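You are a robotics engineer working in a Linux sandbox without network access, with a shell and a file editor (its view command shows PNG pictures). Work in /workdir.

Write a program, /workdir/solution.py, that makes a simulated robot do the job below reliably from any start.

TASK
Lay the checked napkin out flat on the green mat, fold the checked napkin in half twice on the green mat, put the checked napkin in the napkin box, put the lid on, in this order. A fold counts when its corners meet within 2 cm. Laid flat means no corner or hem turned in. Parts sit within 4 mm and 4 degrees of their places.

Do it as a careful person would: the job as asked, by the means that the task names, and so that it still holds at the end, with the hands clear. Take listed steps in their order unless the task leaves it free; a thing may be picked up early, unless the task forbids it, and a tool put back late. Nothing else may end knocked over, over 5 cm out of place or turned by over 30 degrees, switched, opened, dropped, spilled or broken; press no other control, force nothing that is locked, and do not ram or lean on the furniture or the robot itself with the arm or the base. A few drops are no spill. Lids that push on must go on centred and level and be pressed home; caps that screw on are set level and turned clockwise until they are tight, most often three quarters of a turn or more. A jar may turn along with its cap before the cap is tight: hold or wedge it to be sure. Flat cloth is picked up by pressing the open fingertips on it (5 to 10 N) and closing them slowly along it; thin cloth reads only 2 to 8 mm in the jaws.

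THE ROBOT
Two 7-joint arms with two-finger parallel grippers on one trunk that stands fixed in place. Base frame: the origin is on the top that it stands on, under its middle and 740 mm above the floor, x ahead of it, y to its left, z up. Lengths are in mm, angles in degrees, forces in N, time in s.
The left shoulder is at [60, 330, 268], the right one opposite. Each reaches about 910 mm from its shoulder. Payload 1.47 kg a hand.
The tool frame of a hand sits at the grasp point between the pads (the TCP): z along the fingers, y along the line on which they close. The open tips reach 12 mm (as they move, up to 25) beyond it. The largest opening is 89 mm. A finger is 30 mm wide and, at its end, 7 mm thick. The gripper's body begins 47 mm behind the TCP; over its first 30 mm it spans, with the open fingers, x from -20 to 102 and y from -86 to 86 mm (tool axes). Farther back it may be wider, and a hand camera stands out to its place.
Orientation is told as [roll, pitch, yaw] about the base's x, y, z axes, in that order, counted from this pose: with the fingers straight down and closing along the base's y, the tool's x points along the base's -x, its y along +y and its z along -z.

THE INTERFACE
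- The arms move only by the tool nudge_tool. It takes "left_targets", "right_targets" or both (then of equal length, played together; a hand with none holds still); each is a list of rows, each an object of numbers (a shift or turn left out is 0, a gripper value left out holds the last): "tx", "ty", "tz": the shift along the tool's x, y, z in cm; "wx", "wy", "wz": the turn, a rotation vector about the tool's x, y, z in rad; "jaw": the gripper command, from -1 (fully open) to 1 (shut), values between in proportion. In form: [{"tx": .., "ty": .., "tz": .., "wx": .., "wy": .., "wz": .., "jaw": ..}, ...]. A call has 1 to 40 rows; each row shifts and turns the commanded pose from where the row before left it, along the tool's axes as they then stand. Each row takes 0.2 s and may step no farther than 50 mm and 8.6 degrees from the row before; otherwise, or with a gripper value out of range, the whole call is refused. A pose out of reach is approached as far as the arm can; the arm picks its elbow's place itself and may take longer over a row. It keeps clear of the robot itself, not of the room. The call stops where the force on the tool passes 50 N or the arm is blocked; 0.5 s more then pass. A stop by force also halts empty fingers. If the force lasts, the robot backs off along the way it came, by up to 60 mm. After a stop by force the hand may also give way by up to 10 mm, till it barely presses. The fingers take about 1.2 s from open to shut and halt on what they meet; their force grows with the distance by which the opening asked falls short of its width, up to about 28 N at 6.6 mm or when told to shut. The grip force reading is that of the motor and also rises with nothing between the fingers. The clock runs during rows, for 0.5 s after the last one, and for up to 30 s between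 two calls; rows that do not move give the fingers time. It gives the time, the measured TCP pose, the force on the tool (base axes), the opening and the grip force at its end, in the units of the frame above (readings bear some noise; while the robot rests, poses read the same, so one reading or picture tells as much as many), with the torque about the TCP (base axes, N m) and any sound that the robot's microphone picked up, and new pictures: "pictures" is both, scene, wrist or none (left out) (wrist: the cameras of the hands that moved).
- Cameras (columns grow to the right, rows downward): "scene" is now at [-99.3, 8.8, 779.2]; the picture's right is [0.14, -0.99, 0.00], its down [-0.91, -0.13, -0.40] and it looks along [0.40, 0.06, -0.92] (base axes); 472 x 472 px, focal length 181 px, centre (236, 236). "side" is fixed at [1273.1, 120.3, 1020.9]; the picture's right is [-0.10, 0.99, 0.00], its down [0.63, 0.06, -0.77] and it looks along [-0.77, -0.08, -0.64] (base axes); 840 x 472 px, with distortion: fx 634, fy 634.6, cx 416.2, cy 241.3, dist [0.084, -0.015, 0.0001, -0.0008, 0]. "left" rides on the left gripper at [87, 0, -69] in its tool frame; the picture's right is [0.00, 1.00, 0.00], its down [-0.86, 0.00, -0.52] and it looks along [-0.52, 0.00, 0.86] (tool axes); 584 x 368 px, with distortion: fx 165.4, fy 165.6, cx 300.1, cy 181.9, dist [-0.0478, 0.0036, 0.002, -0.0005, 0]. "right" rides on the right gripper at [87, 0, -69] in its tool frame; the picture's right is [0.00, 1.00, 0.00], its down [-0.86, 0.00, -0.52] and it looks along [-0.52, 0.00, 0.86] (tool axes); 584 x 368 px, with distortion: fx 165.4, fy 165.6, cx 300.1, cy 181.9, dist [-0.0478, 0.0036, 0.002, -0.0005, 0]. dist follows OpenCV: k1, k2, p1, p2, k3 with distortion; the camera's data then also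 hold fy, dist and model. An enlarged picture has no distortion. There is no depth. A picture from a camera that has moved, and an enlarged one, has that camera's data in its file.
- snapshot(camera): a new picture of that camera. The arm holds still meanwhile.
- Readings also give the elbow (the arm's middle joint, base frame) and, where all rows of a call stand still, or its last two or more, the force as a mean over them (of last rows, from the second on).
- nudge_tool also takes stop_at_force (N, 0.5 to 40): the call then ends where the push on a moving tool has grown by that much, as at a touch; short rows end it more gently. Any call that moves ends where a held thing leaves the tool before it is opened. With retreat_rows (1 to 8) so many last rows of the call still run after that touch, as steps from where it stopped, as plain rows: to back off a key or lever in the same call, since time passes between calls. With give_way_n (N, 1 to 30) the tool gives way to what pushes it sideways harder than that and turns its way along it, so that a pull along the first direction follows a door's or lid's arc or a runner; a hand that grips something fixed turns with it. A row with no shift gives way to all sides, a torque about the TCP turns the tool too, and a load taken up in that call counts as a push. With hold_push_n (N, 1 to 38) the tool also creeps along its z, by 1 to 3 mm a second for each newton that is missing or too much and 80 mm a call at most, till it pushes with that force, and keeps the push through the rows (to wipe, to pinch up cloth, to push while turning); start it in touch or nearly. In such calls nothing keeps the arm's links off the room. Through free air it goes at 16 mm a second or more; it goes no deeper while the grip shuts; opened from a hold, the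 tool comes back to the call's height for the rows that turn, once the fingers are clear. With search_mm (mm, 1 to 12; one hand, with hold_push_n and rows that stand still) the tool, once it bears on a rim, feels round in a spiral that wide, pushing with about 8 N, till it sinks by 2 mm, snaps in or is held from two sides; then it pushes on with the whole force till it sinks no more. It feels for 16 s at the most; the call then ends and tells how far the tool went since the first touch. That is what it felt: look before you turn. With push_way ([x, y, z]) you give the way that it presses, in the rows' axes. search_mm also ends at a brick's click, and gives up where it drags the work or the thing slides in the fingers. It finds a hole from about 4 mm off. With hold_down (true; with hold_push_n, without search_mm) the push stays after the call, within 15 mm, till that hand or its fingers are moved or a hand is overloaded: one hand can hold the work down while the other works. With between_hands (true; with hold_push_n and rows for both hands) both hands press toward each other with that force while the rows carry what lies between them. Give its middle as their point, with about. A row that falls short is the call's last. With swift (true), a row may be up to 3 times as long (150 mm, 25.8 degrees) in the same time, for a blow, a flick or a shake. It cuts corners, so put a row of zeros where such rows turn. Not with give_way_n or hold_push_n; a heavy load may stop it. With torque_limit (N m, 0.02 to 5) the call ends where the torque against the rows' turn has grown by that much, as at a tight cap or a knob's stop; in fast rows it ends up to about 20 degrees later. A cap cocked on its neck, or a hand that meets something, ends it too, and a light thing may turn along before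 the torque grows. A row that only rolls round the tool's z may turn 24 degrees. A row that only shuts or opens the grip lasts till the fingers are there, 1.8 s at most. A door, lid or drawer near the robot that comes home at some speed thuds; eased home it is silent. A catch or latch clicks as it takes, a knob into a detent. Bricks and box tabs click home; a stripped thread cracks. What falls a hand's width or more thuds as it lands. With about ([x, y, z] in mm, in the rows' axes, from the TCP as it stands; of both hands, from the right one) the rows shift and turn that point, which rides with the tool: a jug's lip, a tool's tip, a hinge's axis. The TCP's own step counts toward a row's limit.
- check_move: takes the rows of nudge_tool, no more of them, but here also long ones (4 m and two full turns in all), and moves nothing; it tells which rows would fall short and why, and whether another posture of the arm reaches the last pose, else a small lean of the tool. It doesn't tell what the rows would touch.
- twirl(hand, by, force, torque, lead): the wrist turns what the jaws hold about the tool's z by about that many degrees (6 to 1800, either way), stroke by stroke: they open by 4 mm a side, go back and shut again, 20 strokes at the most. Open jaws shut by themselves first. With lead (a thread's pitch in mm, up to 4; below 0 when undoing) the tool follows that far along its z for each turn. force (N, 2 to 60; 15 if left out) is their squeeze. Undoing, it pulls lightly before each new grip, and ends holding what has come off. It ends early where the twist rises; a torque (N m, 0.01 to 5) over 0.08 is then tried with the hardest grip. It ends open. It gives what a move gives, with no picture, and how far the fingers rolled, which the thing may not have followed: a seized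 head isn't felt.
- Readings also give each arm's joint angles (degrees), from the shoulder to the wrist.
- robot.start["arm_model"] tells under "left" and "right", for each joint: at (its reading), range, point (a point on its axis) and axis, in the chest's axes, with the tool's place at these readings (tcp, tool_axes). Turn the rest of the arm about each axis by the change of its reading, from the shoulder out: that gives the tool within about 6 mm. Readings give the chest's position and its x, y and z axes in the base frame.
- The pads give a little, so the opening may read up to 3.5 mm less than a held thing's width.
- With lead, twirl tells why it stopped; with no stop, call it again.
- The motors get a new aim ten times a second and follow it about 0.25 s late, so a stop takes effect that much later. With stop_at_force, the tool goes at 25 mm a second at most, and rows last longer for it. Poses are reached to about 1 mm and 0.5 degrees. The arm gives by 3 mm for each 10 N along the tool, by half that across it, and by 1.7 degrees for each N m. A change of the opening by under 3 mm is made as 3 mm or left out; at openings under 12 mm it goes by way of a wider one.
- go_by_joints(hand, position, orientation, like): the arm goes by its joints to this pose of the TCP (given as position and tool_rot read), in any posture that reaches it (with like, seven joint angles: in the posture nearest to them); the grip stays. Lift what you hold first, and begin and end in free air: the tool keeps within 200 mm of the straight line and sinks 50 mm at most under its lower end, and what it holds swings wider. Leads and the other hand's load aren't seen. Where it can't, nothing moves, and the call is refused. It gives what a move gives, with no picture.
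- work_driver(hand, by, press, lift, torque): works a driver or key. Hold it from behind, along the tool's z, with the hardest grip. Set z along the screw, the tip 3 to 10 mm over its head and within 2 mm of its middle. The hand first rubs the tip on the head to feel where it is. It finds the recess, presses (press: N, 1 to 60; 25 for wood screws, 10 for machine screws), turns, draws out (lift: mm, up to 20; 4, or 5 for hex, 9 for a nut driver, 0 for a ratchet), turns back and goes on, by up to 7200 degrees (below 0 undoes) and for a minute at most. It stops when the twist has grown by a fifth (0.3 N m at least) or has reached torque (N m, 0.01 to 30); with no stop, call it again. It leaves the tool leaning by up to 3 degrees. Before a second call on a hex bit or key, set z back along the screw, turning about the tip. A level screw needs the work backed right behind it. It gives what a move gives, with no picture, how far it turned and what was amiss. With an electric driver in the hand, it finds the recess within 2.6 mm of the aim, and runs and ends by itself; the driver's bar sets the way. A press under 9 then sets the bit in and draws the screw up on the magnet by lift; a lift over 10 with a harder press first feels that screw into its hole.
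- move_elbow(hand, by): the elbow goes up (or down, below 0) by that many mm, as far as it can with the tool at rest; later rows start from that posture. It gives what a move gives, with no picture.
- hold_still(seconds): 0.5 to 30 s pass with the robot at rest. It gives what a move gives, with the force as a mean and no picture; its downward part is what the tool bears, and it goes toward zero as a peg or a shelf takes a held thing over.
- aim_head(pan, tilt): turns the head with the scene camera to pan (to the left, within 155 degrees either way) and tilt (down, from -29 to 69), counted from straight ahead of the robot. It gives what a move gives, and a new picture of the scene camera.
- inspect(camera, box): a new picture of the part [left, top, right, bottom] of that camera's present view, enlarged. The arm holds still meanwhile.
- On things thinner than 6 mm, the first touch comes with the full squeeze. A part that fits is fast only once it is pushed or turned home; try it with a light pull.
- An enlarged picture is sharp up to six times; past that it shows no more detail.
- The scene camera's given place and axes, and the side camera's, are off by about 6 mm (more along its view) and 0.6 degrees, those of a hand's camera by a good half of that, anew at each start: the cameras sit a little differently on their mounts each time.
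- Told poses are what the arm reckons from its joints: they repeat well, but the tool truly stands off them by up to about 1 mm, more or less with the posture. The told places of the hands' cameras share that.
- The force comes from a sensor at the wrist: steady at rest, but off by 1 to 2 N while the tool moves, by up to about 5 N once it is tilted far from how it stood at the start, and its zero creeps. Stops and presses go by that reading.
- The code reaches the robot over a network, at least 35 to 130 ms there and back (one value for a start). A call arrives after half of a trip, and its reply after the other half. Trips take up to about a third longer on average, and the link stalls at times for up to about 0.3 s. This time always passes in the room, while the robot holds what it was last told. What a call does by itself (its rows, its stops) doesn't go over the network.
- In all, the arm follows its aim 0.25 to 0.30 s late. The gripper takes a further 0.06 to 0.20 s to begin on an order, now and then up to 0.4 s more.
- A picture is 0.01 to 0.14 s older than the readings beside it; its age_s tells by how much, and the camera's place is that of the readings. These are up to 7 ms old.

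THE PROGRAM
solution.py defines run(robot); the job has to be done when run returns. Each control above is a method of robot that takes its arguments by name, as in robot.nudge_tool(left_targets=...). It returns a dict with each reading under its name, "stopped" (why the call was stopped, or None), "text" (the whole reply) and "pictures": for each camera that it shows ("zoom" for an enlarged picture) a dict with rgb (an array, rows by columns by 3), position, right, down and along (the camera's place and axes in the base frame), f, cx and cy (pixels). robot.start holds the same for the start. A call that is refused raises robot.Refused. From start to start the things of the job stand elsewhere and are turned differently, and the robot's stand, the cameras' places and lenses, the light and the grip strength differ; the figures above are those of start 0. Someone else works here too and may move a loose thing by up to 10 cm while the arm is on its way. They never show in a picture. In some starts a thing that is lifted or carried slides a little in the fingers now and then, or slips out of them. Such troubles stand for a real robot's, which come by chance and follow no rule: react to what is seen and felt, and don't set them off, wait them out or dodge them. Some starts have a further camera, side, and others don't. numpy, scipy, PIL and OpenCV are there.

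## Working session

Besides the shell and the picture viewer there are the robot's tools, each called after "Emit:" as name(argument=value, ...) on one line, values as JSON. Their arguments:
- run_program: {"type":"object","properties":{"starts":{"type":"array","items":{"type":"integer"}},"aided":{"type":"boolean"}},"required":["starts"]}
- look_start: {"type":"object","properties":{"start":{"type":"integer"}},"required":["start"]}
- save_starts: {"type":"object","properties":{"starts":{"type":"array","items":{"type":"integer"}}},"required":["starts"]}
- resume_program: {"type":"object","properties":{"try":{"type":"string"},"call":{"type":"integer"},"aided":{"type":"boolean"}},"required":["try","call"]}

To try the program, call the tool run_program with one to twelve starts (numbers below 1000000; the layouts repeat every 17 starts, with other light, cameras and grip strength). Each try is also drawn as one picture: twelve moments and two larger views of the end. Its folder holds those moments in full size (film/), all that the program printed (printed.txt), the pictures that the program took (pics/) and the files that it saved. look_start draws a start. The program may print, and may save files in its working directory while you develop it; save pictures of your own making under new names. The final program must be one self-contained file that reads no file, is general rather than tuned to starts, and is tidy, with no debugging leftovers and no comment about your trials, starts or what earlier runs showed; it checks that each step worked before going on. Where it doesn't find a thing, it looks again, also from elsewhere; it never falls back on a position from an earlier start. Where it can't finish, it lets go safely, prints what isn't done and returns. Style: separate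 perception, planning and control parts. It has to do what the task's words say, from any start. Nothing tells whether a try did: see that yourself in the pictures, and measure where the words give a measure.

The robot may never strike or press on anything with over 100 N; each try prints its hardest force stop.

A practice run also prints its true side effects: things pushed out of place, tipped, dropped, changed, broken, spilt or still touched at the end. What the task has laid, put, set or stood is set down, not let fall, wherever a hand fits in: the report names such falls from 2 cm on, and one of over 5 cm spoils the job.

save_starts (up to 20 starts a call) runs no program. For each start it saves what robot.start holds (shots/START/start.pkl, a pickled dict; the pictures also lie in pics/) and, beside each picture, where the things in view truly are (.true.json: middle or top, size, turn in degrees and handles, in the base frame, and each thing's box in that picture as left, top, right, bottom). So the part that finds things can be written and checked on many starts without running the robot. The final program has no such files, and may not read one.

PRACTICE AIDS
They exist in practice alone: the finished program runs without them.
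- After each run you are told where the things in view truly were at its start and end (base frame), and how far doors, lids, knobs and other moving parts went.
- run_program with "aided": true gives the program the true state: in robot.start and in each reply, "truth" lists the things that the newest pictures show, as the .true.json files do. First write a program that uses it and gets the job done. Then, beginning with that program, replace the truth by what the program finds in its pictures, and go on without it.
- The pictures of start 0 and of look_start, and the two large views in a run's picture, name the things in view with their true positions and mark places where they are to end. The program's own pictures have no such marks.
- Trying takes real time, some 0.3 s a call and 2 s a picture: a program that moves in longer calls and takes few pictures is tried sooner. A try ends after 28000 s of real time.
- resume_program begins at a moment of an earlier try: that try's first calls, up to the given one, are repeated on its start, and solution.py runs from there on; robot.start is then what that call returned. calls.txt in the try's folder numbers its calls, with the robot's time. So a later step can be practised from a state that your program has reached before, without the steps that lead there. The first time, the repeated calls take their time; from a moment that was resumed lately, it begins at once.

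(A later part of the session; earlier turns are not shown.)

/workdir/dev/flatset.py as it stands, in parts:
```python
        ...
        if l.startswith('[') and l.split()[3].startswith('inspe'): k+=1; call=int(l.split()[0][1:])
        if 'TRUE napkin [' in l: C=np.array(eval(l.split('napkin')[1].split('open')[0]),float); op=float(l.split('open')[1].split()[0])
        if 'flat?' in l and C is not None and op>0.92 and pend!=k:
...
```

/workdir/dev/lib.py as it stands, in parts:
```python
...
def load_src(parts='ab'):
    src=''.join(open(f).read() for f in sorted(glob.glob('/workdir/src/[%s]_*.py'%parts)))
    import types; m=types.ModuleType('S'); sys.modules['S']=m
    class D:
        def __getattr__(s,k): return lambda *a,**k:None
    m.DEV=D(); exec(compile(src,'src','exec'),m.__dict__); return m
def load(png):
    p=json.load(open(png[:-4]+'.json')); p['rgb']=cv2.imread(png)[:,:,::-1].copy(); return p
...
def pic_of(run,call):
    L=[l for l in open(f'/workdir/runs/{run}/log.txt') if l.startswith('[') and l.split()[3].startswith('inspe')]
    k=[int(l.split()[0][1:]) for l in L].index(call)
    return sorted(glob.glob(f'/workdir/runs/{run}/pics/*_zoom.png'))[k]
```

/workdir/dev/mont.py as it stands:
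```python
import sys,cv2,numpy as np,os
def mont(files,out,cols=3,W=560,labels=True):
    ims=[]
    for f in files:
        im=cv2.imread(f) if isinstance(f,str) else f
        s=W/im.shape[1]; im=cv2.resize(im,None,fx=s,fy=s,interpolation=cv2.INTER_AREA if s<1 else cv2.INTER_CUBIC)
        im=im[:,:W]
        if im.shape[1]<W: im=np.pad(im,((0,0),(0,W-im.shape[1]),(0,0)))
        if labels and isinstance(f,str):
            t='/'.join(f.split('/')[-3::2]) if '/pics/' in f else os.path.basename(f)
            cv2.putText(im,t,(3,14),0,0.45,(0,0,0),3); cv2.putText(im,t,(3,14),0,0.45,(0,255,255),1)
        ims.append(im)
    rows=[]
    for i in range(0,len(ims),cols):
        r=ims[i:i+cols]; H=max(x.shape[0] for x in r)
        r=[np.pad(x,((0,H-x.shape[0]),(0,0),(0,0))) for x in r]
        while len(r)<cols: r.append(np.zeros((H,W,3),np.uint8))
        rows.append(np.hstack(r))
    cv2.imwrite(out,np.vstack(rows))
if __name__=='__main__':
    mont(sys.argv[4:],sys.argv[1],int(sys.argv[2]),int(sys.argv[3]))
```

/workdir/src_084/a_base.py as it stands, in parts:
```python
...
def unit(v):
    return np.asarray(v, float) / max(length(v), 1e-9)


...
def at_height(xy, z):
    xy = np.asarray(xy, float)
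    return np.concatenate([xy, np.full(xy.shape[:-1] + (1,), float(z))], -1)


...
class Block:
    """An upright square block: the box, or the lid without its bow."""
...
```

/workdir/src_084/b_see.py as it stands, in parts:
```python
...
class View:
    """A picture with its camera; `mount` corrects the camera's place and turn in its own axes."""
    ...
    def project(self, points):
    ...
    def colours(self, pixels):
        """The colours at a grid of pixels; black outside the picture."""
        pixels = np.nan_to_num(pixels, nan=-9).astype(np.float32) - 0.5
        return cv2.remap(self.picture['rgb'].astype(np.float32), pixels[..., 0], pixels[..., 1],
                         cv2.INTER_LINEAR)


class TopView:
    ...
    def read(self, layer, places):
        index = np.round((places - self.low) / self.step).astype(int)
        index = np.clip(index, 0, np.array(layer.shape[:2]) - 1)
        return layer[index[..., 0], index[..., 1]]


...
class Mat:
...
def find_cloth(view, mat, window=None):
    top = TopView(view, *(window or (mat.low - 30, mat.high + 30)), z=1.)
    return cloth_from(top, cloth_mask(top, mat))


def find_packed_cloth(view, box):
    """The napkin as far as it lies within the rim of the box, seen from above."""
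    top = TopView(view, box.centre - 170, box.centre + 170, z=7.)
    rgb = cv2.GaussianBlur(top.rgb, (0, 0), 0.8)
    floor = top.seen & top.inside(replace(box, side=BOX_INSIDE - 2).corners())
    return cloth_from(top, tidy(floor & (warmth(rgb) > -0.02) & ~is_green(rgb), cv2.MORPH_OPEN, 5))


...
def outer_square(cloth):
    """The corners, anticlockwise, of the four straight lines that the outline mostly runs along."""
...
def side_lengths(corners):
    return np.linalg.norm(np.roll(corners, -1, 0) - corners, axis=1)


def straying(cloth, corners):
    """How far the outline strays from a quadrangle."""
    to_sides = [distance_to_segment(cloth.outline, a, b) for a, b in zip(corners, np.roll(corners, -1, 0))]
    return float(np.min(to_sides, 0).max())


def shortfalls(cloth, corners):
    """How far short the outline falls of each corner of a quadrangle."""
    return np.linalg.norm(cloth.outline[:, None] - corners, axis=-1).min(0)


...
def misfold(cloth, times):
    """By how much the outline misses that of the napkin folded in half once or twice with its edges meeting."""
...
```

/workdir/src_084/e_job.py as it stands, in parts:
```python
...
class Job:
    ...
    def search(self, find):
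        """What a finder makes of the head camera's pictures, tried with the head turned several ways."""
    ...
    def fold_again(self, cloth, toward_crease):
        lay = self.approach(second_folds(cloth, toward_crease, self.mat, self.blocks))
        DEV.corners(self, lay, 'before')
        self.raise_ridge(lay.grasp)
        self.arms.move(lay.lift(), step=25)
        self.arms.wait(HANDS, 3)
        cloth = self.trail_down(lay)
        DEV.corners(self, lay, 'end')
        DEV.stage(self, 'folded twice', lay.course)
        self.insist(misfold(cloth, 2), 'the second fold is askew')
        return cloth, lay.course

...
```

```bash
cd /workdir && grep -n "^def \|^class \|    def " src/b_see.py | tr '\n' ' '; echo; sed -n '/^class Cloth/,/^def corner_losses/p' src/b_see.py
```

```text
14:class View: 17:    def __init__(self, picture, mount=np.zeros(6)): 23:    def project(self, points): 35:    def colours(self, pixels): 42:class TopView: 45:    def __init__(self, view, low, high, z=0., step=1.): 52:    def places(self, contour): 55:    def inside(self, polygon): 59:    def read(self, layer, places): 65:def greenness(rgb): 69:def blueness(rgb): 73:def warmth(rgb): 77:def is_blue(rgb): 81:def is_green(rgb): 85:def tidy(mask, operation, size): 90:def largest_contour(mask): 101:class Mat: 106:    def centre(self): 109:    def margin(self, points): 114:def find_mat(view): 125:def find_blocks(view): 150:def has_ribbon(top, centre, yaw): 162:def block_edges(view, block, reach): 190:def blue_step(view, pixel, normal, reach): 206:def edge_misfit(view, block, finds): 213:def fit_block(pictures, block, mount, calibrate=False, reaches=(30, 12, 5, 3)): 218:    def unpack(x): 222:    def misfit(x): 240:def find_clutter(view, mat, block): 266:class Corner: 276:    def inward(self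): 280:    def clear(self): 285:class Cloth: 294:    def share(self): 299:    def centre(self): 302:    def along_outline(self, index, start, stop): 307:    def covers(self, places): 310:    def run_to_edge(self, starts, direction): 316:    def corner_near(self, place, inward_a, inward_b, leeway=20): 324:    def weave_at(self, place, radius=30): 328:    def follows_checks(self, place, along): 332:    def along_checks(self, place, along): 336:    def between_stripes(self, place, across): 345:def cloth_mask(top, mat): 366:def cloth_from(top, mask): 376:def find_cloth(view, mat, window=None): 381:def find_packed_cloth(view, box): 389:def even_outline(points): 398:def weave_of(top, mask): 407:def find_corners(cloth): 427:def outer_square(cloth): 444:def cloth_corners(cloth): 450:def side_lengths(corners): 454:def straying(cloth, corners): 460:def shortfalls(cloth, corners): 465:def corner_losses(cloth): 477:def skew(corners): 482:def unevenness(cloth): 490:def is_spread(cloth, flap=20): 497:def misfold(cloth, times): 506:def rim_is_clear(view, box): 
class Cloth:
    """The napkin from above; its outline runs anticlockwise."""
    top: TopView
    mask: np.ndarray
    outline: np.ndarray
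    weave: np.ndarray
    corners: list = field(default_factory=list)

    @property
    def share(self):
        """How much of the flat napkin's area it covers."""
        return float(self.mask.sum() * self.top.step ** 2) / NAPKIN ** 2

    @property
    def centre(self):
        return self.top.xy[self.mask].mean(0)

    def along_outline(self, index, start, stop):
        """The outline from `start` to `stop` mm after the point `index`; before it where negative."""
        steps = np.arange(start, stop + np.sign(stop - start), np.sign(stop - start) * OUTLINE_STEP)
        return self.outline[(index + np.round(steps / OUTLINE_STEP).astype(int)) % len(self.outline)]

    def covers(self, places):
        return self.top.read(self.mask, np.asarray(places))

    def run_to_edge(self, starts, direction):
        """How far lines from the starts mostly run before they leave the cloth."""
        steps = np.arange(0, 130, 0.5)
        on_cloth = self.covers(starts[:, None] + steps[:, None] * direction) & (steps < steps[-1])
        return float(np.median(steps[on_cloth.argmin(1)]))

    def corner_near(self, place, inward_a, inward_b, leeway=20):
        """Where the two edges meet that leave a corner near a place roughly along the given ways."""
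        for depth, nearest in ((leeway + 10, leeway), (25, 10), (25, 8)):
            offsets = np.arange(nearest, nearest + 27, 3)[:, None]
            for along, across in ((inward_a, inward_b), (inward_b, inward_a)):
                place = place + (depth - self.run_to_edge(place + depth * along + offsets * across, -along)) * along
        return place

    def weave_at(self, place, radius=30):
        near = self.weave[np.linalg.norm(self.top.xy - place, axis=-1) < radius]
        return near.sum() / (np.abs(near).sum() + 1e-6)

    def follows_checks(self, place, along):
        """From 1 where the checks round a place run with a direction to -1 where they run aslant."""
        return float((self.weave_at(place) * np.exp(-4j * np.radians(heading(along)))).real)

    def along_checks(self, place, along):
        """The run of the checks round a place that is nearest to a direction."""
        return turned(along, wrap(np.angle(self.weave_at(place), deg=True) / 4 - heading(along), 90))

    def between_stripes(self, place, across):
        """The nearest place in a direction where one stripe of the checks ends and the next begins."""
        steps, offsets = np.arange(-38, 39), np.arange(-9, 10)
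        patch = self.top.read(self.top.rgb, place + steps[:, None, None] * across + offsets[:, None] * left_of(across))
        shade, window = greenness(patch).mean(1), np.hanning(len(steps))
        wave = (window * (shade - np.average(shade, weights=window))) @ np.exp(1j * np.pi * steps / STRIPE)
        return place + wrap((np.angle(wave) / np.pi + 0.5) * STRIPE, STRIPE) * across


def cloth_mask(top, mat):
    """Where the napkin is: told from the mat by its colour, and from the wood by its pale checks."""
    rgb = cv2.GaussianBlur(top.rgb, (0, 0), 0.8)
    depth = np.minimum((top.xy - mat.low).min(-1), (mat.high - top.xy).min(-1))
    green = is_green(rgb) & (depth > 0)
    if not green.any():
        return np.zeros_like(green)
    limit = 0.3 * np.median(greenness(rgb)[green])
    not_mat = (greenness(rgb) < limit) & (warmth(rgb) > -0.02) & (rgb.sum(-1) > 60)
    mask = not_mat & (depth > 6)
    wood = (depth < -12) & (warmth(rgb) > 0.1)
    if wood.any():
        pale = not_mat & (depth <= 6) & (warmth(rgb) < 0.55 * np.median(warmth(rgb)[wood]))
        pale = tidy(pale, cv2.MORPH_OPEN, 9)
        mask |= tidy(mask | pale, cv2.MORPH_CLOSE, 35) & not_mat & (depth <= 6)
    for shoulder in SHOULDER.values():
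        mask &= np.linalg.norm(top.xy - shoulder, axis=-1) > 95
    mask &= tidy(tidy(tidy(mask, cv2.MORPH_CLOSE, 3), cv2.MORPH_OPEN, 13), cv2.MORPH_DILATE, 11)
    return tidy(tidy(mask, cv2.MORPH_OPEN, 5), cv2.MORPH_CLOSE, 5)


def cloth_from(top, mask):
    contour = largest_contour(mask)
    if contour is None or cv2.contourArea(contour) < 2500:
        return None
    mask = cv2.drawContours(np.zeros(top.seen.shape, np.uint8), [contour], -1, 1, -1) > 0
    cloth = Cloth(top, mask, even_outline(top.places(contour)), weave_of(top, mask))
    cloth.corners = find_corners(cloth)
    return cloth


def find_cloth(view, mat, window=None):
    top = TopView(view, *(window or (mat.low - 30, mat.high + 30)), z=1.)
    return cloth_from(top, cloth_mask(top, mat))


def find_packed_cloth(view, box):
    """The napkin as far as it lies within the rim of the box, seen from above."""
    top = TopView(view, box.centre - 170, box.centre + 170, z=7.)
    rgb = cv2.GaussianBlur(top.rgb, (0, 0), 0.8)
    floor = top.seen & top.inside(replace(box, side=BOX_INSIDE - 2).corners())
    return cloth_from(top, tidy(floor & (warmth(rgb) > -0.02) & ~is_green(rgb), cv2.MORPH_OPEN, 5))


def even_outline(points):
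    if np.sum(points[:, 0] * np.roll(points[:, 1], -1) - points[:, 1] * np.roll(points[:, 0], -1)) < 0:
        points = points[::-1]
    points = sum(np.roll(points, k, 0) for k in range(-2, 3)) / 5
    run = np.concatenate([[0], np.cumsum(np.linalg.norm(np.diff(points, axis=0), axis=1))])
    steps = np.arange(0, run[-1], OUTLINE_STEP)
    return np.stack([np.interp(steps, run, points[:, k]) for k in range(2)], 1)


def weave_of(top, mask):
    """The run of the checks at each place: a complex number with four times their heading."""
    shade = cv2.GaussianBlur(np.log(top.rgb[..., 1:].sum(-1) + 20), (0, 0), 1.5)
    slope = cv2.Sobel(shade, cv2.CV_32F, 0, 1) + 1j * cv2.Sobel(shade, cv2.CV_32F, 1, 0)
    inner = tidy(mask, cv2.MORPH_ERODE, 11)
    strength = np.minimum(np.abs(slope), np.percentile(np.abs(slope)[mask], 85)) ** 2
    return inner * strength * np.exp(4j * np.angle(slope))


def find_corners(cloth):
    outline, span = cloth.outline, int(26 / OUTLINE_STEP)
    back, ahead = np.roll(outline, span, 0) - outline, np.roll(outline, -span, 0) - outline
    angles = np.degrees(np.arctan2(back[:, 1], back[:, 0]) - np.arctan2(ahead[:, 1], ahead[:, 0])) % 360
    sharpest = np.min([np.roll(angles, k) for k in range(-span, span + 1)], 0)
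    corners = []
    for index in np.flatnonzero((angles == sharpest) & (angles < 145)):
        (a, way_a, rough_a), (b, way_b, rough_b) = (
            fit_line(cloth.along_outline(index, sign * 6, sign * 42)) for sign in (-1, 1))
        angle = (heading(way_a) - heading(way_b)) % 360
        place = crossing(a, way_a, b, way_b)
        blunt = length(place - outline[index])
        checks = cloth.follows_checks(outline[index] + 32 * unit(way_a + way_b),
                                      turned(unit(way_a + way_b), 45))
        quality = (np.exp(-((angle - 90) / 24) ** 2 - (max(rough_a, rough_b) / 2.5) ** 2 - (blunt / 10) ** 2)
                   * np.clip(0.4 + checks, 0, 1))
        corners.append(Corner(place if blunt < 5 else outline[index], index, way_a, way_b, angle, quality))
    return corners


def outer_square(cloth):
    """The corners, anticlockwise, of the four straight lines that the outline mostly runs along."""
    rough = cv2.boxPoints(cv2.minAreaRect(cloth.outline.astype(np.float32))).astype(float)
    if left_of(rough[1] - rough[0]) @ (rough[2] - rough[1]) < 0:
        rough = rough[::-1]
    sides = list(zip(rough, np.roll(rough, -1, 0)))
    nearest = np.argmin([distance_to_segment(cloth.outline, a, b) for a, b in sides], 0)
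    lines = []
    for k, (a, b) in enumerate(sides):
        points = cloth.outline[nearest == k]
        if len(points) < 10:
            return rough
        line = cv2.fitLine(points.astype(np.float32), cv2.DIST_HUBER, 0, 0.01, 0.01)[:, 0].astype(float)
        lines.append((line[2:], line[:2]))
    return np.array([crossing(*lines[k - 1], *lines[k]) for k in range(4)])


def cloth_corners(cloth):
    """The corners of a napkin that lies square, in the order of `outer_square`."""
    rough = outer_square(cloth)
    return np.array([cloth.corner_near(p, unit(rough[k - 1] - p), unit(rough[k - 3] - p)) for k, p in enumerate(rough)])


def side_lengths(corners):
    return np.linalg.norm(np.roll(corners, -1, 0) - corners, axis=1)


def straying(cloth, corners):
    """How far the outline strays from a quadrangle."""
    to_sides = [distance_to_segment(cloth.outline, a, b) for a, b in zip(corners, np.roll(corners, -1, 0))]
    return float(np.min(to_sides, 0).max())


def shortfalls(cloth, corners):
    """How far short the outline falls of each corner of a quadrangle."""
    return np.linalg.norm(cloth.outline[:, None] - corners, axis=-1).min(0)


def corner_losses(cloth):
```

```bash
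cd /workdir/dev && cat > foldset.py <<'E'
import re,glob,pickle,sys
from lib import *
S=load_src('ab')
out=[]
for run in sorted(glob.glob('/workdir/runs/08[1234]_start*'))+sorted(glob.glob('/workdir/runs/07[5-9]_start*'))+sorted(glob.glob('/workdir/runs/080_start*')):
    name=run.split('/')[-1]
    try: L=open(run+'/log.txt').read().split('\n')
    except: continue
    zooms=sorted(glob.glob(run+'/pics/*_zoom.png')); k=-1; C=None
    for i,l in enumerate(L):
        if l.startswith('[') and l.split()[3].startswith('inspe'): k+=1
        if 'TRUE napkin [' in l: C=np.array(eval(l.split('napkin')[1].split('open')[0]),float); top=float(l.split('top')[1].split()[0])
        m=re.search(r'STAGE (folded twice|packed) call (\d+)',l)
        if m and C is not None:
            try: clock,st,mounts,aim=pickle.load(open(f'{run}/state_{int(m.group(2)):04d}.pkl','rb'))
            except Exception as e: print(run,e); continue
            if k>=len(zooms): continue
            out.append(dict(run=name,kind=m.group(1),png=zooms[k],mount=mounts['right'],mat=st['mat'],box=st['blocks']['box'],C=C,top=top,course=st['extra']))
pickle.dump(out,open('/tmp/foldset.pkl','wb')); print(len(out))
for kind in ('folded twice','packed'):
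  tiles=[]
  for o in out:
    if o['kind']!=kind: continue
    v=S.View(load(o['png']),o['mount'])
    cl=S.find_cloth(v,S.Mat(**o['mat'])) if kind!='packed' else S.find_packed_cloth(v,S.Block(**o['box']))
    if cl is None: continue
    C=o['C']; d3=np.linalg.norm(C[:,None]-C,axis=-1).max(); d2=np.linalg.norm(C[:,None,:2]-C[:,:2],axis=-1).max()
    if d3>70: continue
    Q=S.outer_square(cl); k=np.argmin(np.linalg.norm(Q-C[:,:2].mean(0),axis=1))
    a,b=S.unit(Q[k-1]-Q[k]),S.unit(Q[k-3]-Q[k]); g=np.arange(-30,190,0.9)
    xy=Q[k]+g[:,None,None]*a+g[None,:,None]*b
    im=np.clip(v.colours(v.project(S.at_height(xy,1.))),0,255).astype(np.uint8)[:,:,::-1].copy()
    for c in C:
        uv=np.linalg.solve(np.c_[a,b],c[:2]-Q[k]); cv2.circle(im,(int((uv[1]+30)/.9),int((uv[0]+30)/.9)),3,(255,0,0),1)
    mf=S.misfold(cl,2)
    cv2.putText(im,f"{o['run'][1:3]}_{o['run'][9:]} {d2:.0f}/{d3:.0f} m{mf:.0f}",(2,240),0,0.6,(0,0,0),2)
    tiles.append((d3,d2,im,o['run'],mf,np.sort(S.side_lengths(Q)),S.straying(cl,Q),S.shortfalls(cl,Q)[k],S.shortfalls(cl,Q).max(),C[:,2].max()))
  tiles.sort(key=lambda t:t[0])
  for t in tiles: print(kind[:4],t[3],'d3 %.0f d2 %.0f mf %.1f'%(t[0],t[1],t[4]),t[5],'stray %.1f short %.1f %.1f z %.0f'%t[6:])
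  ims=[t[2] for t in tiles]; n=8
  while len(ims)%n: ims.append(np.zeros_like(ims[0]))
  cv2.imwrite(f'/workdir/v/{kind[:4]}.png',np.vstack([np.hstack(ims[r:r+n]) for r in range(0,len(ims),n)]))
E
python3 foldset.py
```

```text
72
fold 083_start22 d3 8 d2 8 mf -5.3 [162.6 163.2 164.5 164.7] stray 2.6 short 3.5 3.7 z 6
fold 083_start20 d3 8 d2 8 mf -4.1 [161.3 162.5 162.9 163.9] stray 6.9 short 6.1 10.1 z 3
fold 084_start36 d3 9 d2 8 mf -1.5 [162.7 165.  167.1 168.5] stray 4.5 short 6.3 6.3 z 7
fold 083_start29 d3 10 d2 9 mf -1.2 [161.  162.5 164.7 168.8] stray 5.5 short 8.0 8.0 z 10
fold 079_start5 d3 10 d2 10 mf -1.7 [159.8 162.6 163.3 163.4] stray 9.0 short 3.3 13.3 z 3
fold 083_start27 d3 11 d2 11 mf -4.5 [161.7 164.1 164.3 165.5] stray 4.0 short 6.3 6.3 z 5
fold 082_start30 d3 11 d2 10 mf -2.1 [161.3 162.4 164.2 165.2] stray 8.7 short 5.7 12.9 z 10
fold 083_start25 d3 12 d2 12 mf -2.6 [159.  160.7 164.1 167.4] stray 3.2 short 4.9 4.9 z 5
fold 082_start31 d3 12 d2 11 mf -4.4 [158.2 162.6 163.1 165.6] stray 5.8 short 1.9 8.5 z 7
fold 083_start32 d3 13 d2 9 mf 1.6 [162.4 165.  168.9 171.6] stray 7.2 short 2.7 9.2 z 11
fold 082_start18 d3 14 d2 8 mf -2.2 [160.5 163.6 164.4 167.8] stray 4.1 short 5.9 6.5 z 14
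fold 084_start43 d3 15 d2 15 mf -1.2 [162.5 164.4 168.3 168.8] stray 5.7 short 6.4 8.3 z 6
fold 083_start23 d3 16 d2 16 mf -1.6 [160.  162.2 166.4 168.4] stray 7.3 short 9.2 9.2 z 2
fold 084_start38 d3 17 d2 16 mf 4.4 [160.9 162.6 166.  174.4] stray 10.8 short 14.0 14.0 z 10
fold 082_start19 d3 17 d2 16 mf -1.3 [161.2 165.2 168.4 168.7] stray 8.0 short 2.6 9.8 z 8
fold 084_start18 d3 18 d2 13 mf 0.4 [162.4 162.7 163.1 170.4] stray 5.3 short 6.8 6.8 z 15
fold 079_start7 d3 18 d2 18 mf -3.2 [161.5 163.1 164.5 166.8] stray 4.0 short 3.2 4.5 z 3
fold 082_start25 d3 18 d2 13 mf -2.7 [161.3 162.2 163.9 167.3] stray 7.8 short 6.0 11.1 z 16
fold 084_start49 d3 18 d2 17 mf 1.1 [158.7 166.1 170.7 171.1] stray 9.0 short 9.6 12.2 z 7
fold 082_start26 d3 20 d2 16 mf -4.3 [160.4 161.1 162.3 165.7] stray 3.8 short 5.6 5.6 z 17
fold 083_start24 d3 21 d2 21 mf -1.2 [161.9 165.9 168.4 168.8] stray 6.5 short 7.2 7.2 z 8
fold 084_start43 d3 23 d2 22 mf 0.3 [161.3 164.2 168.  170.3] stray 10.9 short 14.2 14.2 z 10
fold 084_start49 d3 23 d2 14 mf -1.0 [161.9 166.  166.8 169. ] stray 5.8 short 7.0 7.0 z 22
fold 076_start8 d3 24 d2 24 mf 122.2 [ 21.8 240.  244.2 244.2] stray 74.1 short 16.0 17.3 z 4
fold 083_start18 d3 25 d2 23 mf 6.2 [162.6 163.1 165.6 176.2] stray 13.2 short 15.8 15.8 z 22
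fold 084_start45 d3 26 d2 24 mf 3.2 [164.9 166.8 167.2 173.2] stray 12.2 short 14.7 14.7 z 11
fold 084_start17 d3 27 d2 18 mf -5.7 [159.8 162.  162.4 164.1] stray 5.3 short 4.0 7.9 z 26
fold 079_start12 d3 28 d2 28 mf 3.2 [163.4 164.7 165.6 169.3] stray 14.2 short 16.7 16.7 z 11
fold 083_start18 d3 30 d2 22 mf 2.6 [158.4 164.7 165.4 172.6] stray 7.3 short 7.6 9.5 z 21
fold 083_start17 d3 30 d2 30 mf -3.6 [162.4 163.3 163.7 166.4] stray 6.4 short 9.7 9.7 z 5
fold 079_start0 d3 30 d2 29 mf 8.8 [161.1 165.8 167.  178.8] stray 13.6 short 18.0 18.0 z 24
fold 084_start33 d3 31 d2 30 mf 15.7 [159.4 165.7 167.5 185.7] stray 21.0 short 8.6 26.9 z 9
fold 082_start17 d3 31 d2 29 mf 1.8 [158.2 161.6 166.  171.8] stray 8.6 short 11.0 11.0 z 16
fold 079_start14 d3 39 d2 39 mf -1.1 [164.8 166.  166.5 168.9] stray 4.4 short 6.7 6.7 z 21
fold 079_start15 d3 41 d2 41 mf -5.5 [161.9 162.6 163.4 164.5] stray 2.6 short 3.9 3.9 z 18
fold 079_start6 d3 43 d2 42 mf 16.2 [155.8 162.5 166.3 186.2] stray 14.7 short 10.4 19.1 z 16
fold 083_start21 d3 46 d2 45 mf 23.3 [164.2 165.5 173.2 193.3] stray 19.3 short 29.8 29.8 z 11
fold 079_start10 d3 46 d2 46 mf 20.5 [164.3 167.1 176.7 188.6] stray 27.5 short 35.5 35.5 z 14
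fold 078_start8 d3 47 d2 46 mf 118.8 [ 25.2 239.3 241.6 285.1] stray 99.2 short 8.4 8.4 z 13
fold 082_start21 d3 48 d2 47 mf 9.5 [161.3 163.8 172.3 179.5] stray 14.6 short 22.4 22.4 z 9
fold 084_start31 d3 50 d2 49 mf 11.1 [162.9 163.2 179.2 181.1] stray 15.2 short 24.0 24.0 z 11
fold 083_start21 d3 52 d2 52 mf 16.2 [164.1 164.8 177.5 186.2] stray 22.9 short 30.3 30.3 z 14
fold 079_start1 d3 53 d2 53 mf -4.2 [161.8 163.2 164.6 165.3] stray 6.8 short 4.9 7.4 z 5
fold 083_start31 d3 56 d2 56 mf 4.1 [162.7 164.7 172.2 174.1] stray 11.5 short 9.7 11.8 z 5
pack 083_start27 d3 7 d2 6 mf -7.4 [157.9 160.5 162.  162.6] stray 1.9 short 3.2 3.2 z 10
pack 079_start5 d3 7 d2 7 mf -6.8 [161.7 161.8 161.9 163.2] stray 2.7 short 3.5 4.1 z 9
pack 083_start24 d3 12 d2 10 mf -6.3 [157.9 160.3 163.  163.7] stray 2.3 short 3.5 3.5 z 14
pack 082_start31 d3 12 d2 9 mf -1.6 [157.5 160.1 161.8 168.4] stray 2.2 short 4.0 4.0 z 15
pack 079_start7 d3 12 d2 12 mf -4.1 [157.7 158.9 164.5 165.9] stray 3.2 short 2.9 5.5 z 11
pack 084_start36 d3 13 d2 11 mf -4.0 [161.6 162.6 164.1 166. ] stray 2.1 short 3.2 3.2 z 12
pack 083_start29 d3 13 d2 12 mf -2.4 [156.5 160.  162.6 167.6] stray 5.5 short 2.0 6.9 z 14
pack 084_start43 d3 16 d2 16 mf -2.8 [157.  160.9 163.  167.2] stray 4.5 short 6.0 6.0 z 10
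pack 079_start14 d3 16 d2 16 mf 1.3 [160.5 162.4 164.8 171.3] stray 7.8 short 9.8 9.8 z 16
pack 082_start30 d3 17 d2 16 mf -6.5 [158.4 159.  162.9 163.4] stray 4.5 short 5.0 5.0 z 14
pack 083_start23 d3 17 d2 17 mf -3.7 [156.  156.8 161.4 166.3] stray 4.0 short 4.4 5.9 z 8
pack 083_start22 d3 18 d2 17 mf -3.9 [158.5 162.  165.3 166.1] stray 3.3 short 5.0 5.0 z 10
pack 082_start25 d3 20 d2 19 mf -3.2 [156.  158.9 160.7 166.8] stray 5.3 short 5.4 7.2 z 20
pack 082_start18 d3 20 d2 16 mf -0.2 [158.8 160.7 167.5 169.8] stray 7.6 short 9.2 9.2 z 17
pack 082_start26 d3 21 d2 17 mf 0.6 [157.  158.  160.8 170.6] stray 2.6 short 4.3 4.3 z 22
pack 082_start19 d3 23 d2 21 mf -2.2 [158.9 161.8 164.2 167.8] stray 3.7 short 2.7 5.0 z 14
pack 078_start8 d3 27 d2 25 mf 13.2 [150.3 155.  157.4 183.2] stray 18.8 short 21.5 21.5 z 15
pack 079_start0 d3 28 d2 20 mf 5.5 [155.8 160.5 166.5 175.5] stray 8.9 short 10.1 11.3 z 26
pack 084_start17 d3 29 d2 20 mf -8.3 [159.4 159.8 159.9 161.7] stray 2.7 short 3.1 3.7 z 30
pack 083_start25 d3 31 d2 31 mf 3.7 [157.4 157.9 171.6 173.7] stray 13.3 short 16.0 16.0 z 11
pack 083_start17 d3 34 d2 34 mf 1.4 [158.2 162.2 168.8 171.4] stray 10.9 short 14.3 14.3 z 10
pack 079_start10 d3 35 d2 33 mf 9.8 [160.1 166.  173.5 179.8] stray 18.4 short 20.8 20.8 z 19
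pack 079_start12 d3 38 d2 38 mf 10.4 [159.6 162.1 170.  180.4] stray 18.4 short 22.9 22.9 z 17
pack 079_start15 d3 39 d2 39 mf -3.8 [158.4 160.  161.  166.2] stray 2.4 short 3.6 3.9 z 22
pack 079_start1 d3 48 d2 48 mf -5.2 [159.9 160.5 162.5 164.8] stray 4.6 short 4.0 6.9 z 13
```

View /workdir/v/fold.png

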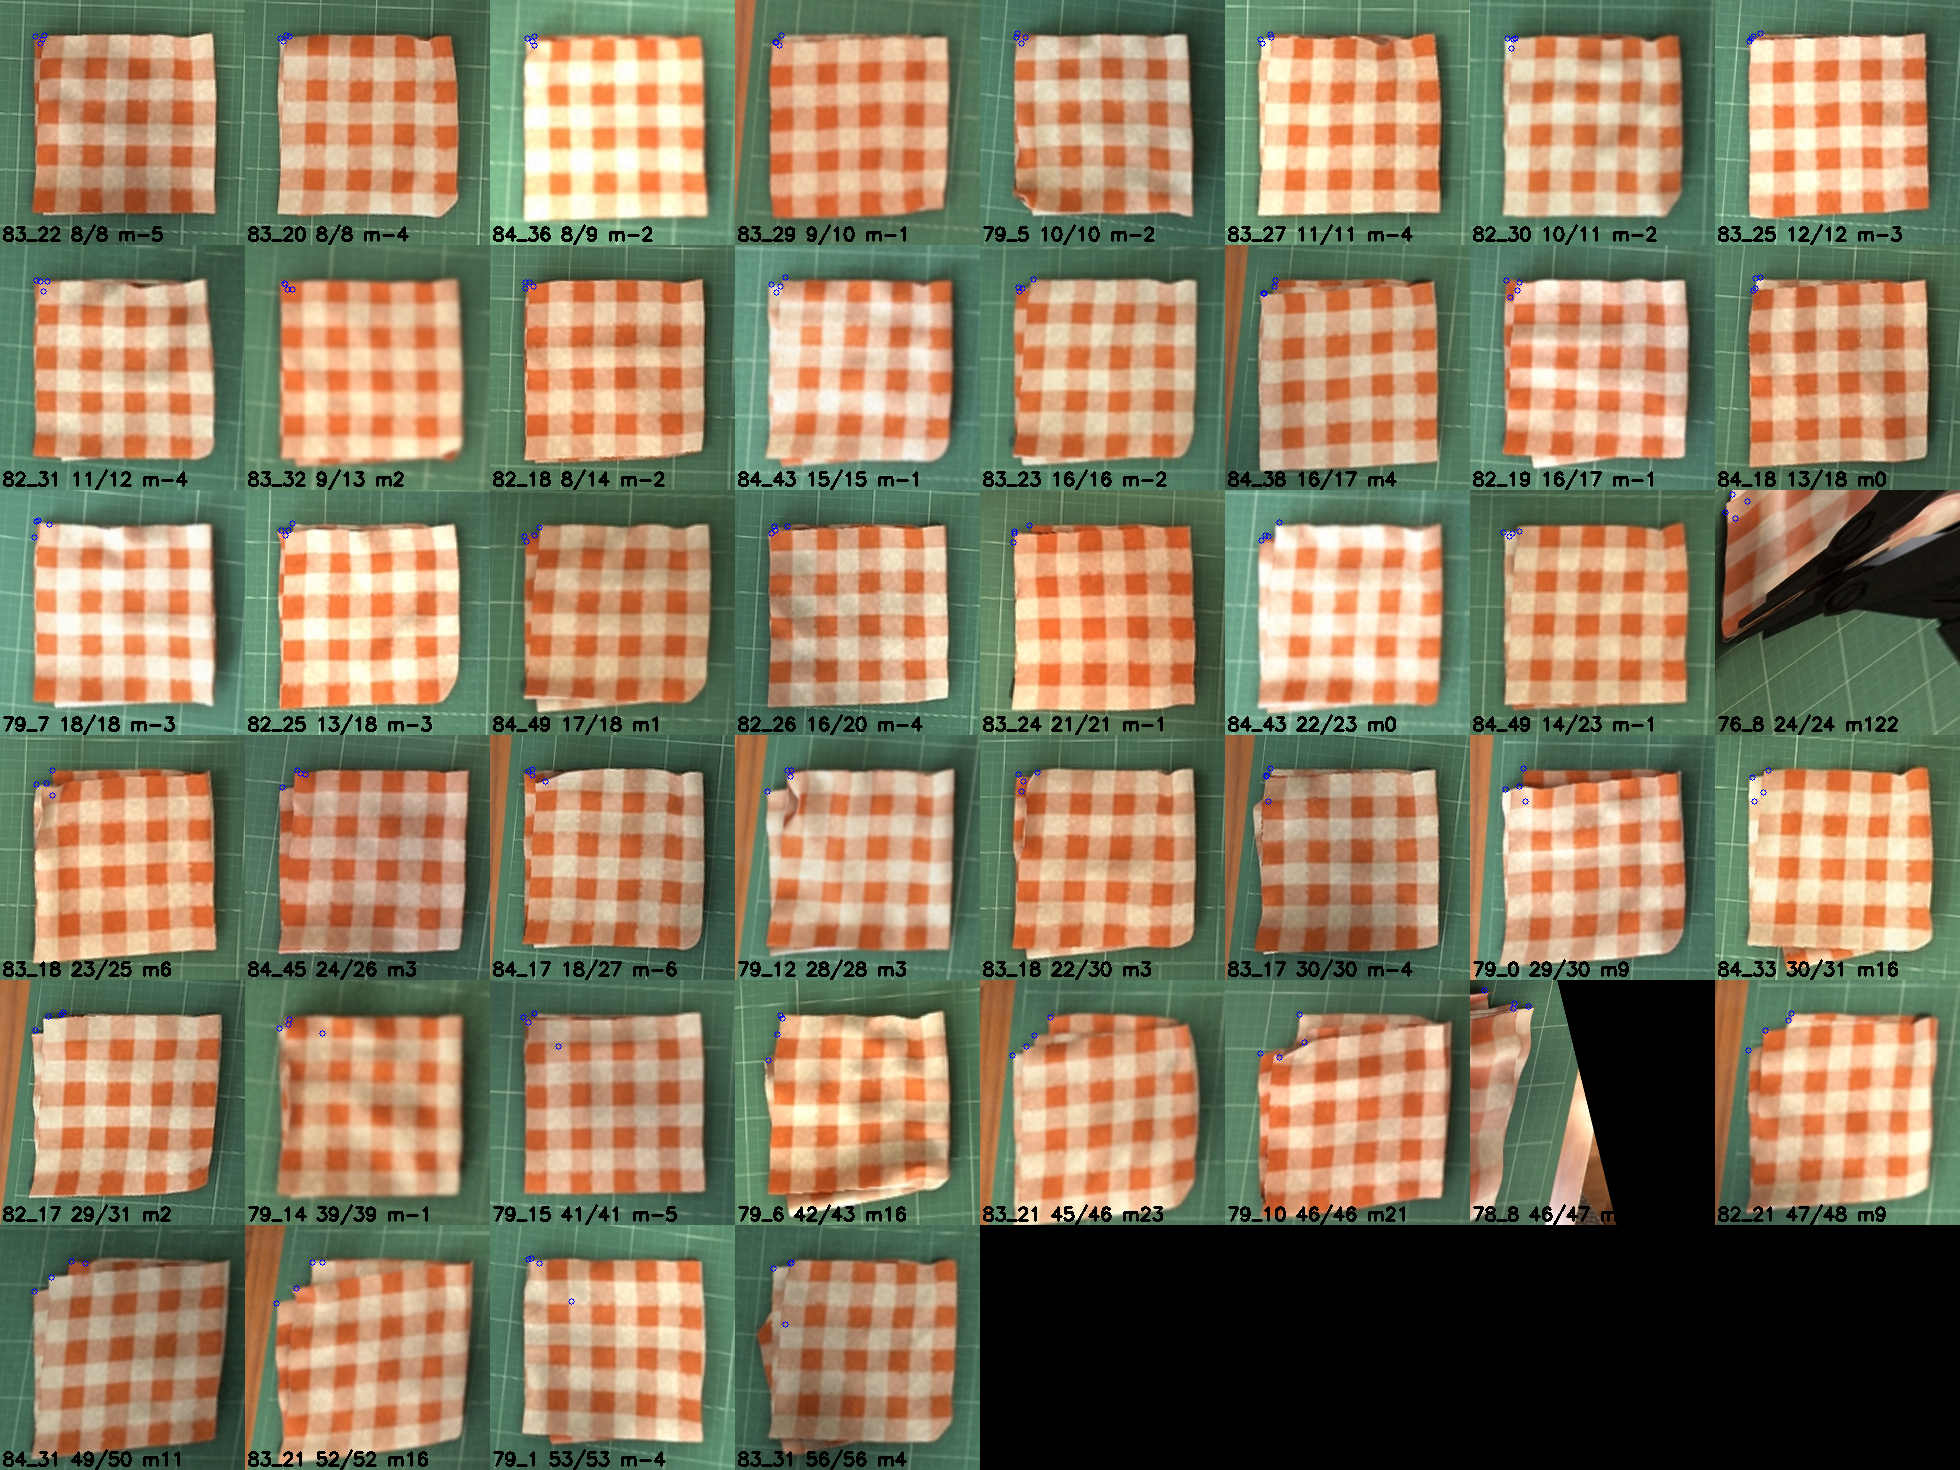

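View /workdir/v/pack.png

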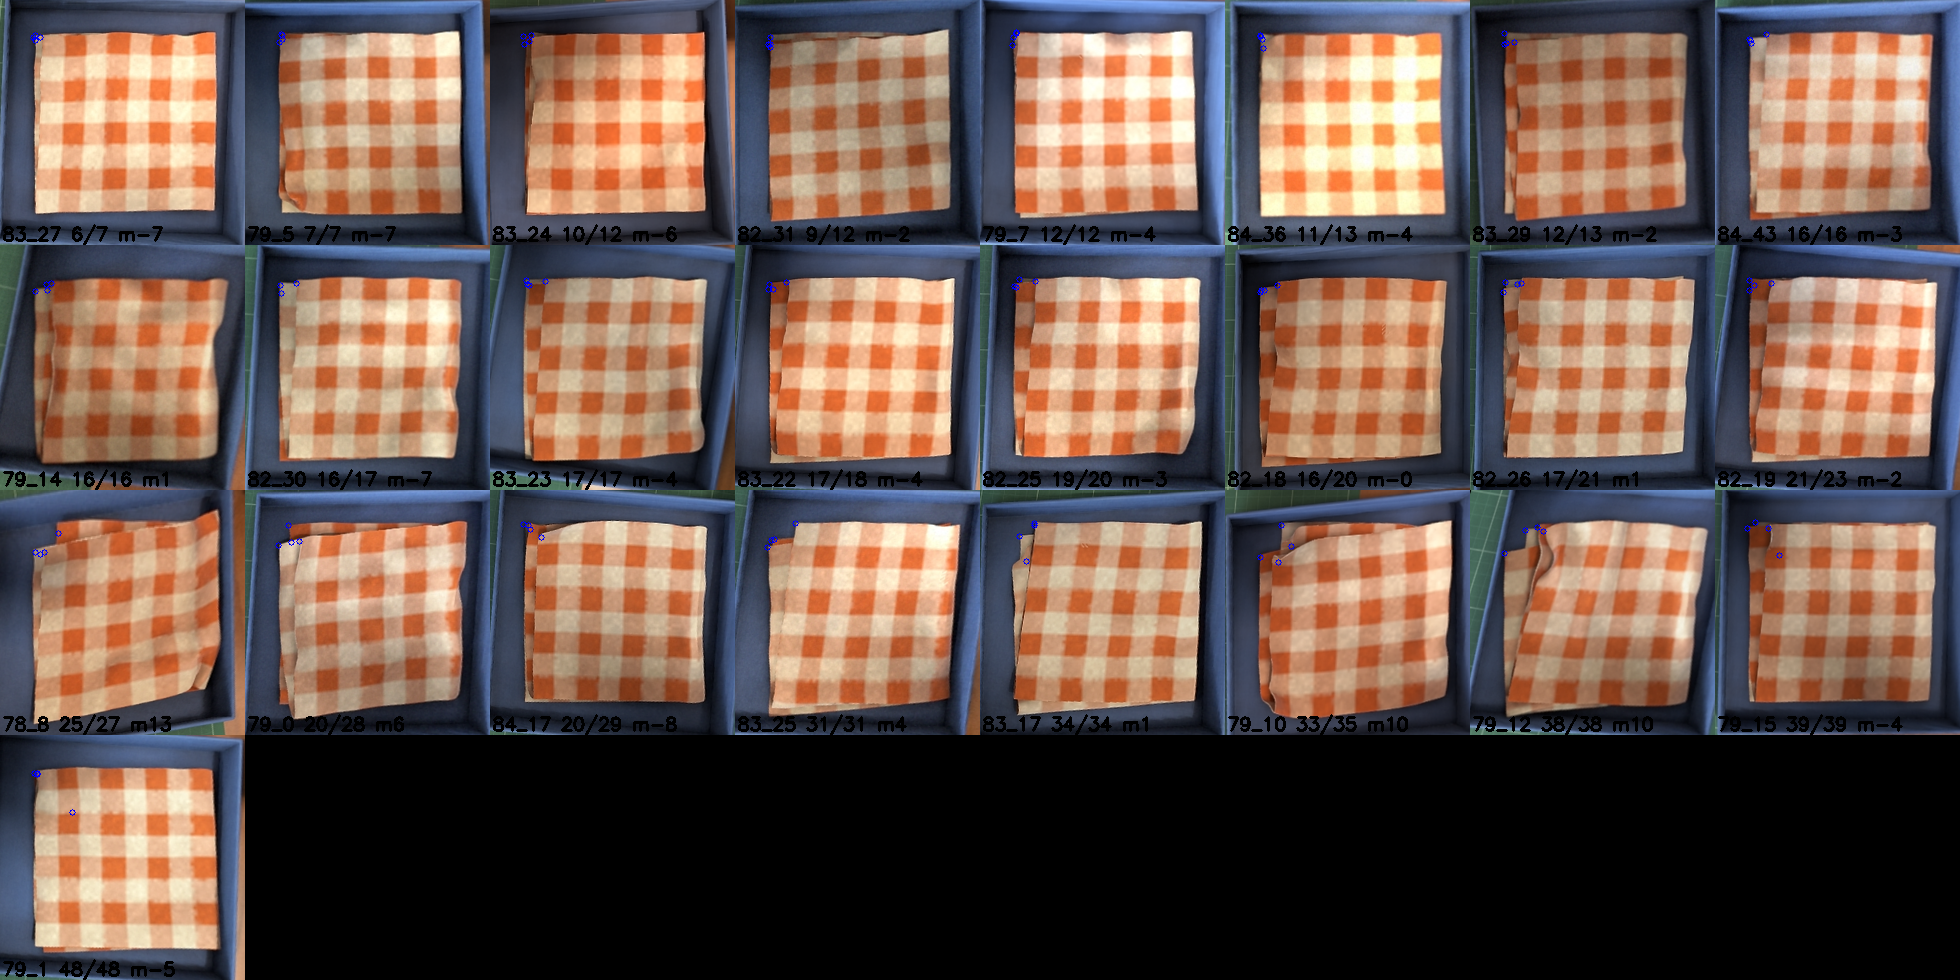

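```bash
cd /workdir && python3 dev/mont.py v/m.png 6 330 runs/084_start47/top_*.png && python3 dev/mont.py v/m2.png 4 490 $(ls runs/084_start21/top_*.png | tail -12); diff src_083/d_control.py src/d_control.py | head -150; diff src_083/e_job.py src/e_job.py | grep -n -i -A8 "sweep\|ridge" | head -40
```

```text
8a9
> FIRM_PUSH = 12.5                            # with which the fingers move the lower layers as well
153,156d153
<     def wedged(self, hand):
<         """Whether a wad keeps the fingers from closing on the other layers."""
<         return self.opening(hand) > 5.5
< 
162c159
<     def bear_on(self, hand, pose, opening):
---
>     def bear_on(self, hand, pose):
164,177c161,176
<         self.move([{hand: shifted(pose, z=z)} for z in (9, 9, 9, finger_reach(opening) - TIP + 2.5)], opening)
<         unloaded = self.torque(hand)
<         self.press({hand: pose}, 8)
<         across = way(pose[3])
<         lean = across * np.clip(2.2 * (self.torque(hand) - unloaded) @ across, -0.6, 0.6)
<         self.move([{hand: self.aim[hand] + [0, 0, 0, 0, *lean]}], may_stop=True)
<         DEV.note('INFO level', lean, (self.torque(hand) - unloaded) @ across * 100, self.push(hand))
< 
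<     def sweep(self, hands, opening):
<         """Shuts the pressing fingers slowly; from far apart they move all layers."""
<         openings = [*np.arange(opening - 6, 0, -6), 0, 0, 0, 0]
<         if self.move([self.stance(hands)] * len(openings), openings, hold_push_n=8, may_stop=True):
<             self.wait(hands, 4, 0, may_stop=True)
<         DEV.note('INFO sweep', [(hand, self.opening(hand), self.push(hand)) for hand in hands])
---
>         self.move([{hand: shifted(pose, z=z)} for z in (9, 9, 9, finger_reach(GATHER) - TIP + 2.5)], GATHER)
>         unloaded, across = self.torque(hand), way(pose[3])
>         self.press({hand: pose}, FIRM_PUSH)
>         for _ in range(4):
>             bias = (self.torque(hand) - unloaded) @ across
>             DEV.note('INFO level', bias * 100, self.push(hand))
>             if abs(bias) < 0.06:
>                 break
>             self.move([{hand: self.aim[hand] + [0, 0, 0, 0, *across * np.clip(1.8 * bias, -0.4, 0.4)]}], may_stop=True)
> 
>     def sweep(self, hand):
>         """Shuts the pressing fingers slowly, rising as they reach farther; from far apart they move all layers."""
>         openings = [*np.arange(GATHER - 4, 11, -4), *[0.] * 7]
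>         self.move([self.stance([hand], z=finger_reach(max(opening, 4)) - finger_reach(GATHER)) for opening in openings],
>                   openings, may_stop=True)
>         DEV.note('INFO sweep', self.opening(hand), self.push(hand))
180c179,182
<         """Pins the cloth with the inner finger while the outer one pushes its edge up; this takes all layers."""
---
>         """Pins the cloth with the inner finger while the outer one pushes its edge up; this takes all layers.
> 
>         The opening tells when the top layer has come up alone, or a wad has kept the fingers apart.
>         """
182,186c184,188
<         for attempt in range(2):
<             bite, drop, force = DEV.variant(attempt)
<             pin = grasp.moved((bite - grasp.hold.depth) * grasp.hold.inward)
<             openings = [*np.repeat(np.arange(bite + 10., 11, -5), 2), *[0.] * 8]
<             start, *_ = stances = [pin.pinning(max(opening, 4), drop) for opening in openings]
---
>         openings = [*np.repeat(np.arange(BITE + 10, 11, -5), 2), *[0.] * 8]
>         start, *_ = stances = [grasp.pinning(max(opening, 4), drop=2.) for opening in openings]
>         for attempt in range(3):
>             if attempt:
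>                 self.move([lifted(stance, 8) for stance in stances[-9::-2]], openings[-9::-2], may_stop=True)
188,193c190,192
<             sink = self.press(start, force)[hand]
<             DEV.shot(self, hand, 'scoop', (250, 170, 350, 240))
<             for a, b in ((0, 8), (8, 12), (12, 99)):
<                 self.move([lifted(stance, sink) for stance in stances[a:b]], openings[a:b], may_stop=True)
<                 DEV.shot(self, hand, 'scoop', (250, 170, 350, 240))
<             DEV.note('INFO scoop', self.opening(hand), self.push(hand), (bite, drop, force))
---
>             sink = self.press(start, FIRM_PUSH)[hand]
>             self.move([lifted(stance, sink) for stance in stances], openings, may_stop=True)
>             DEV.note('INFO scoop', self.opening(hand), self.push(hand))
195c194
<             if (self.holds(hand) and not self.wedged(hand)) or attempt == 1:
---
>             if 2.7 < self.opening(hand) < 8:
197d195
<             self.move([lifted(stance, 8) for stance in stances[-9::-2]], openings[-9::-2], may_stop=True)
26:<         arms.sweep([follower], GATHER)
27----
28:>         arms.sweep(follower)
29-348,349c354,355
30-<     def pack(self, cloth, toward_crease):
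31-<         """Draws the folded napkin by its crease into the box."""
32----
33->     def draw_into_box(self, cloth, toward_crease):
34->         """Draws the folded napkin by its crease over the wall of the box, and lets go."""
35-355a362,365
36->         DEV.keep = DEV.lay(grasp)
```

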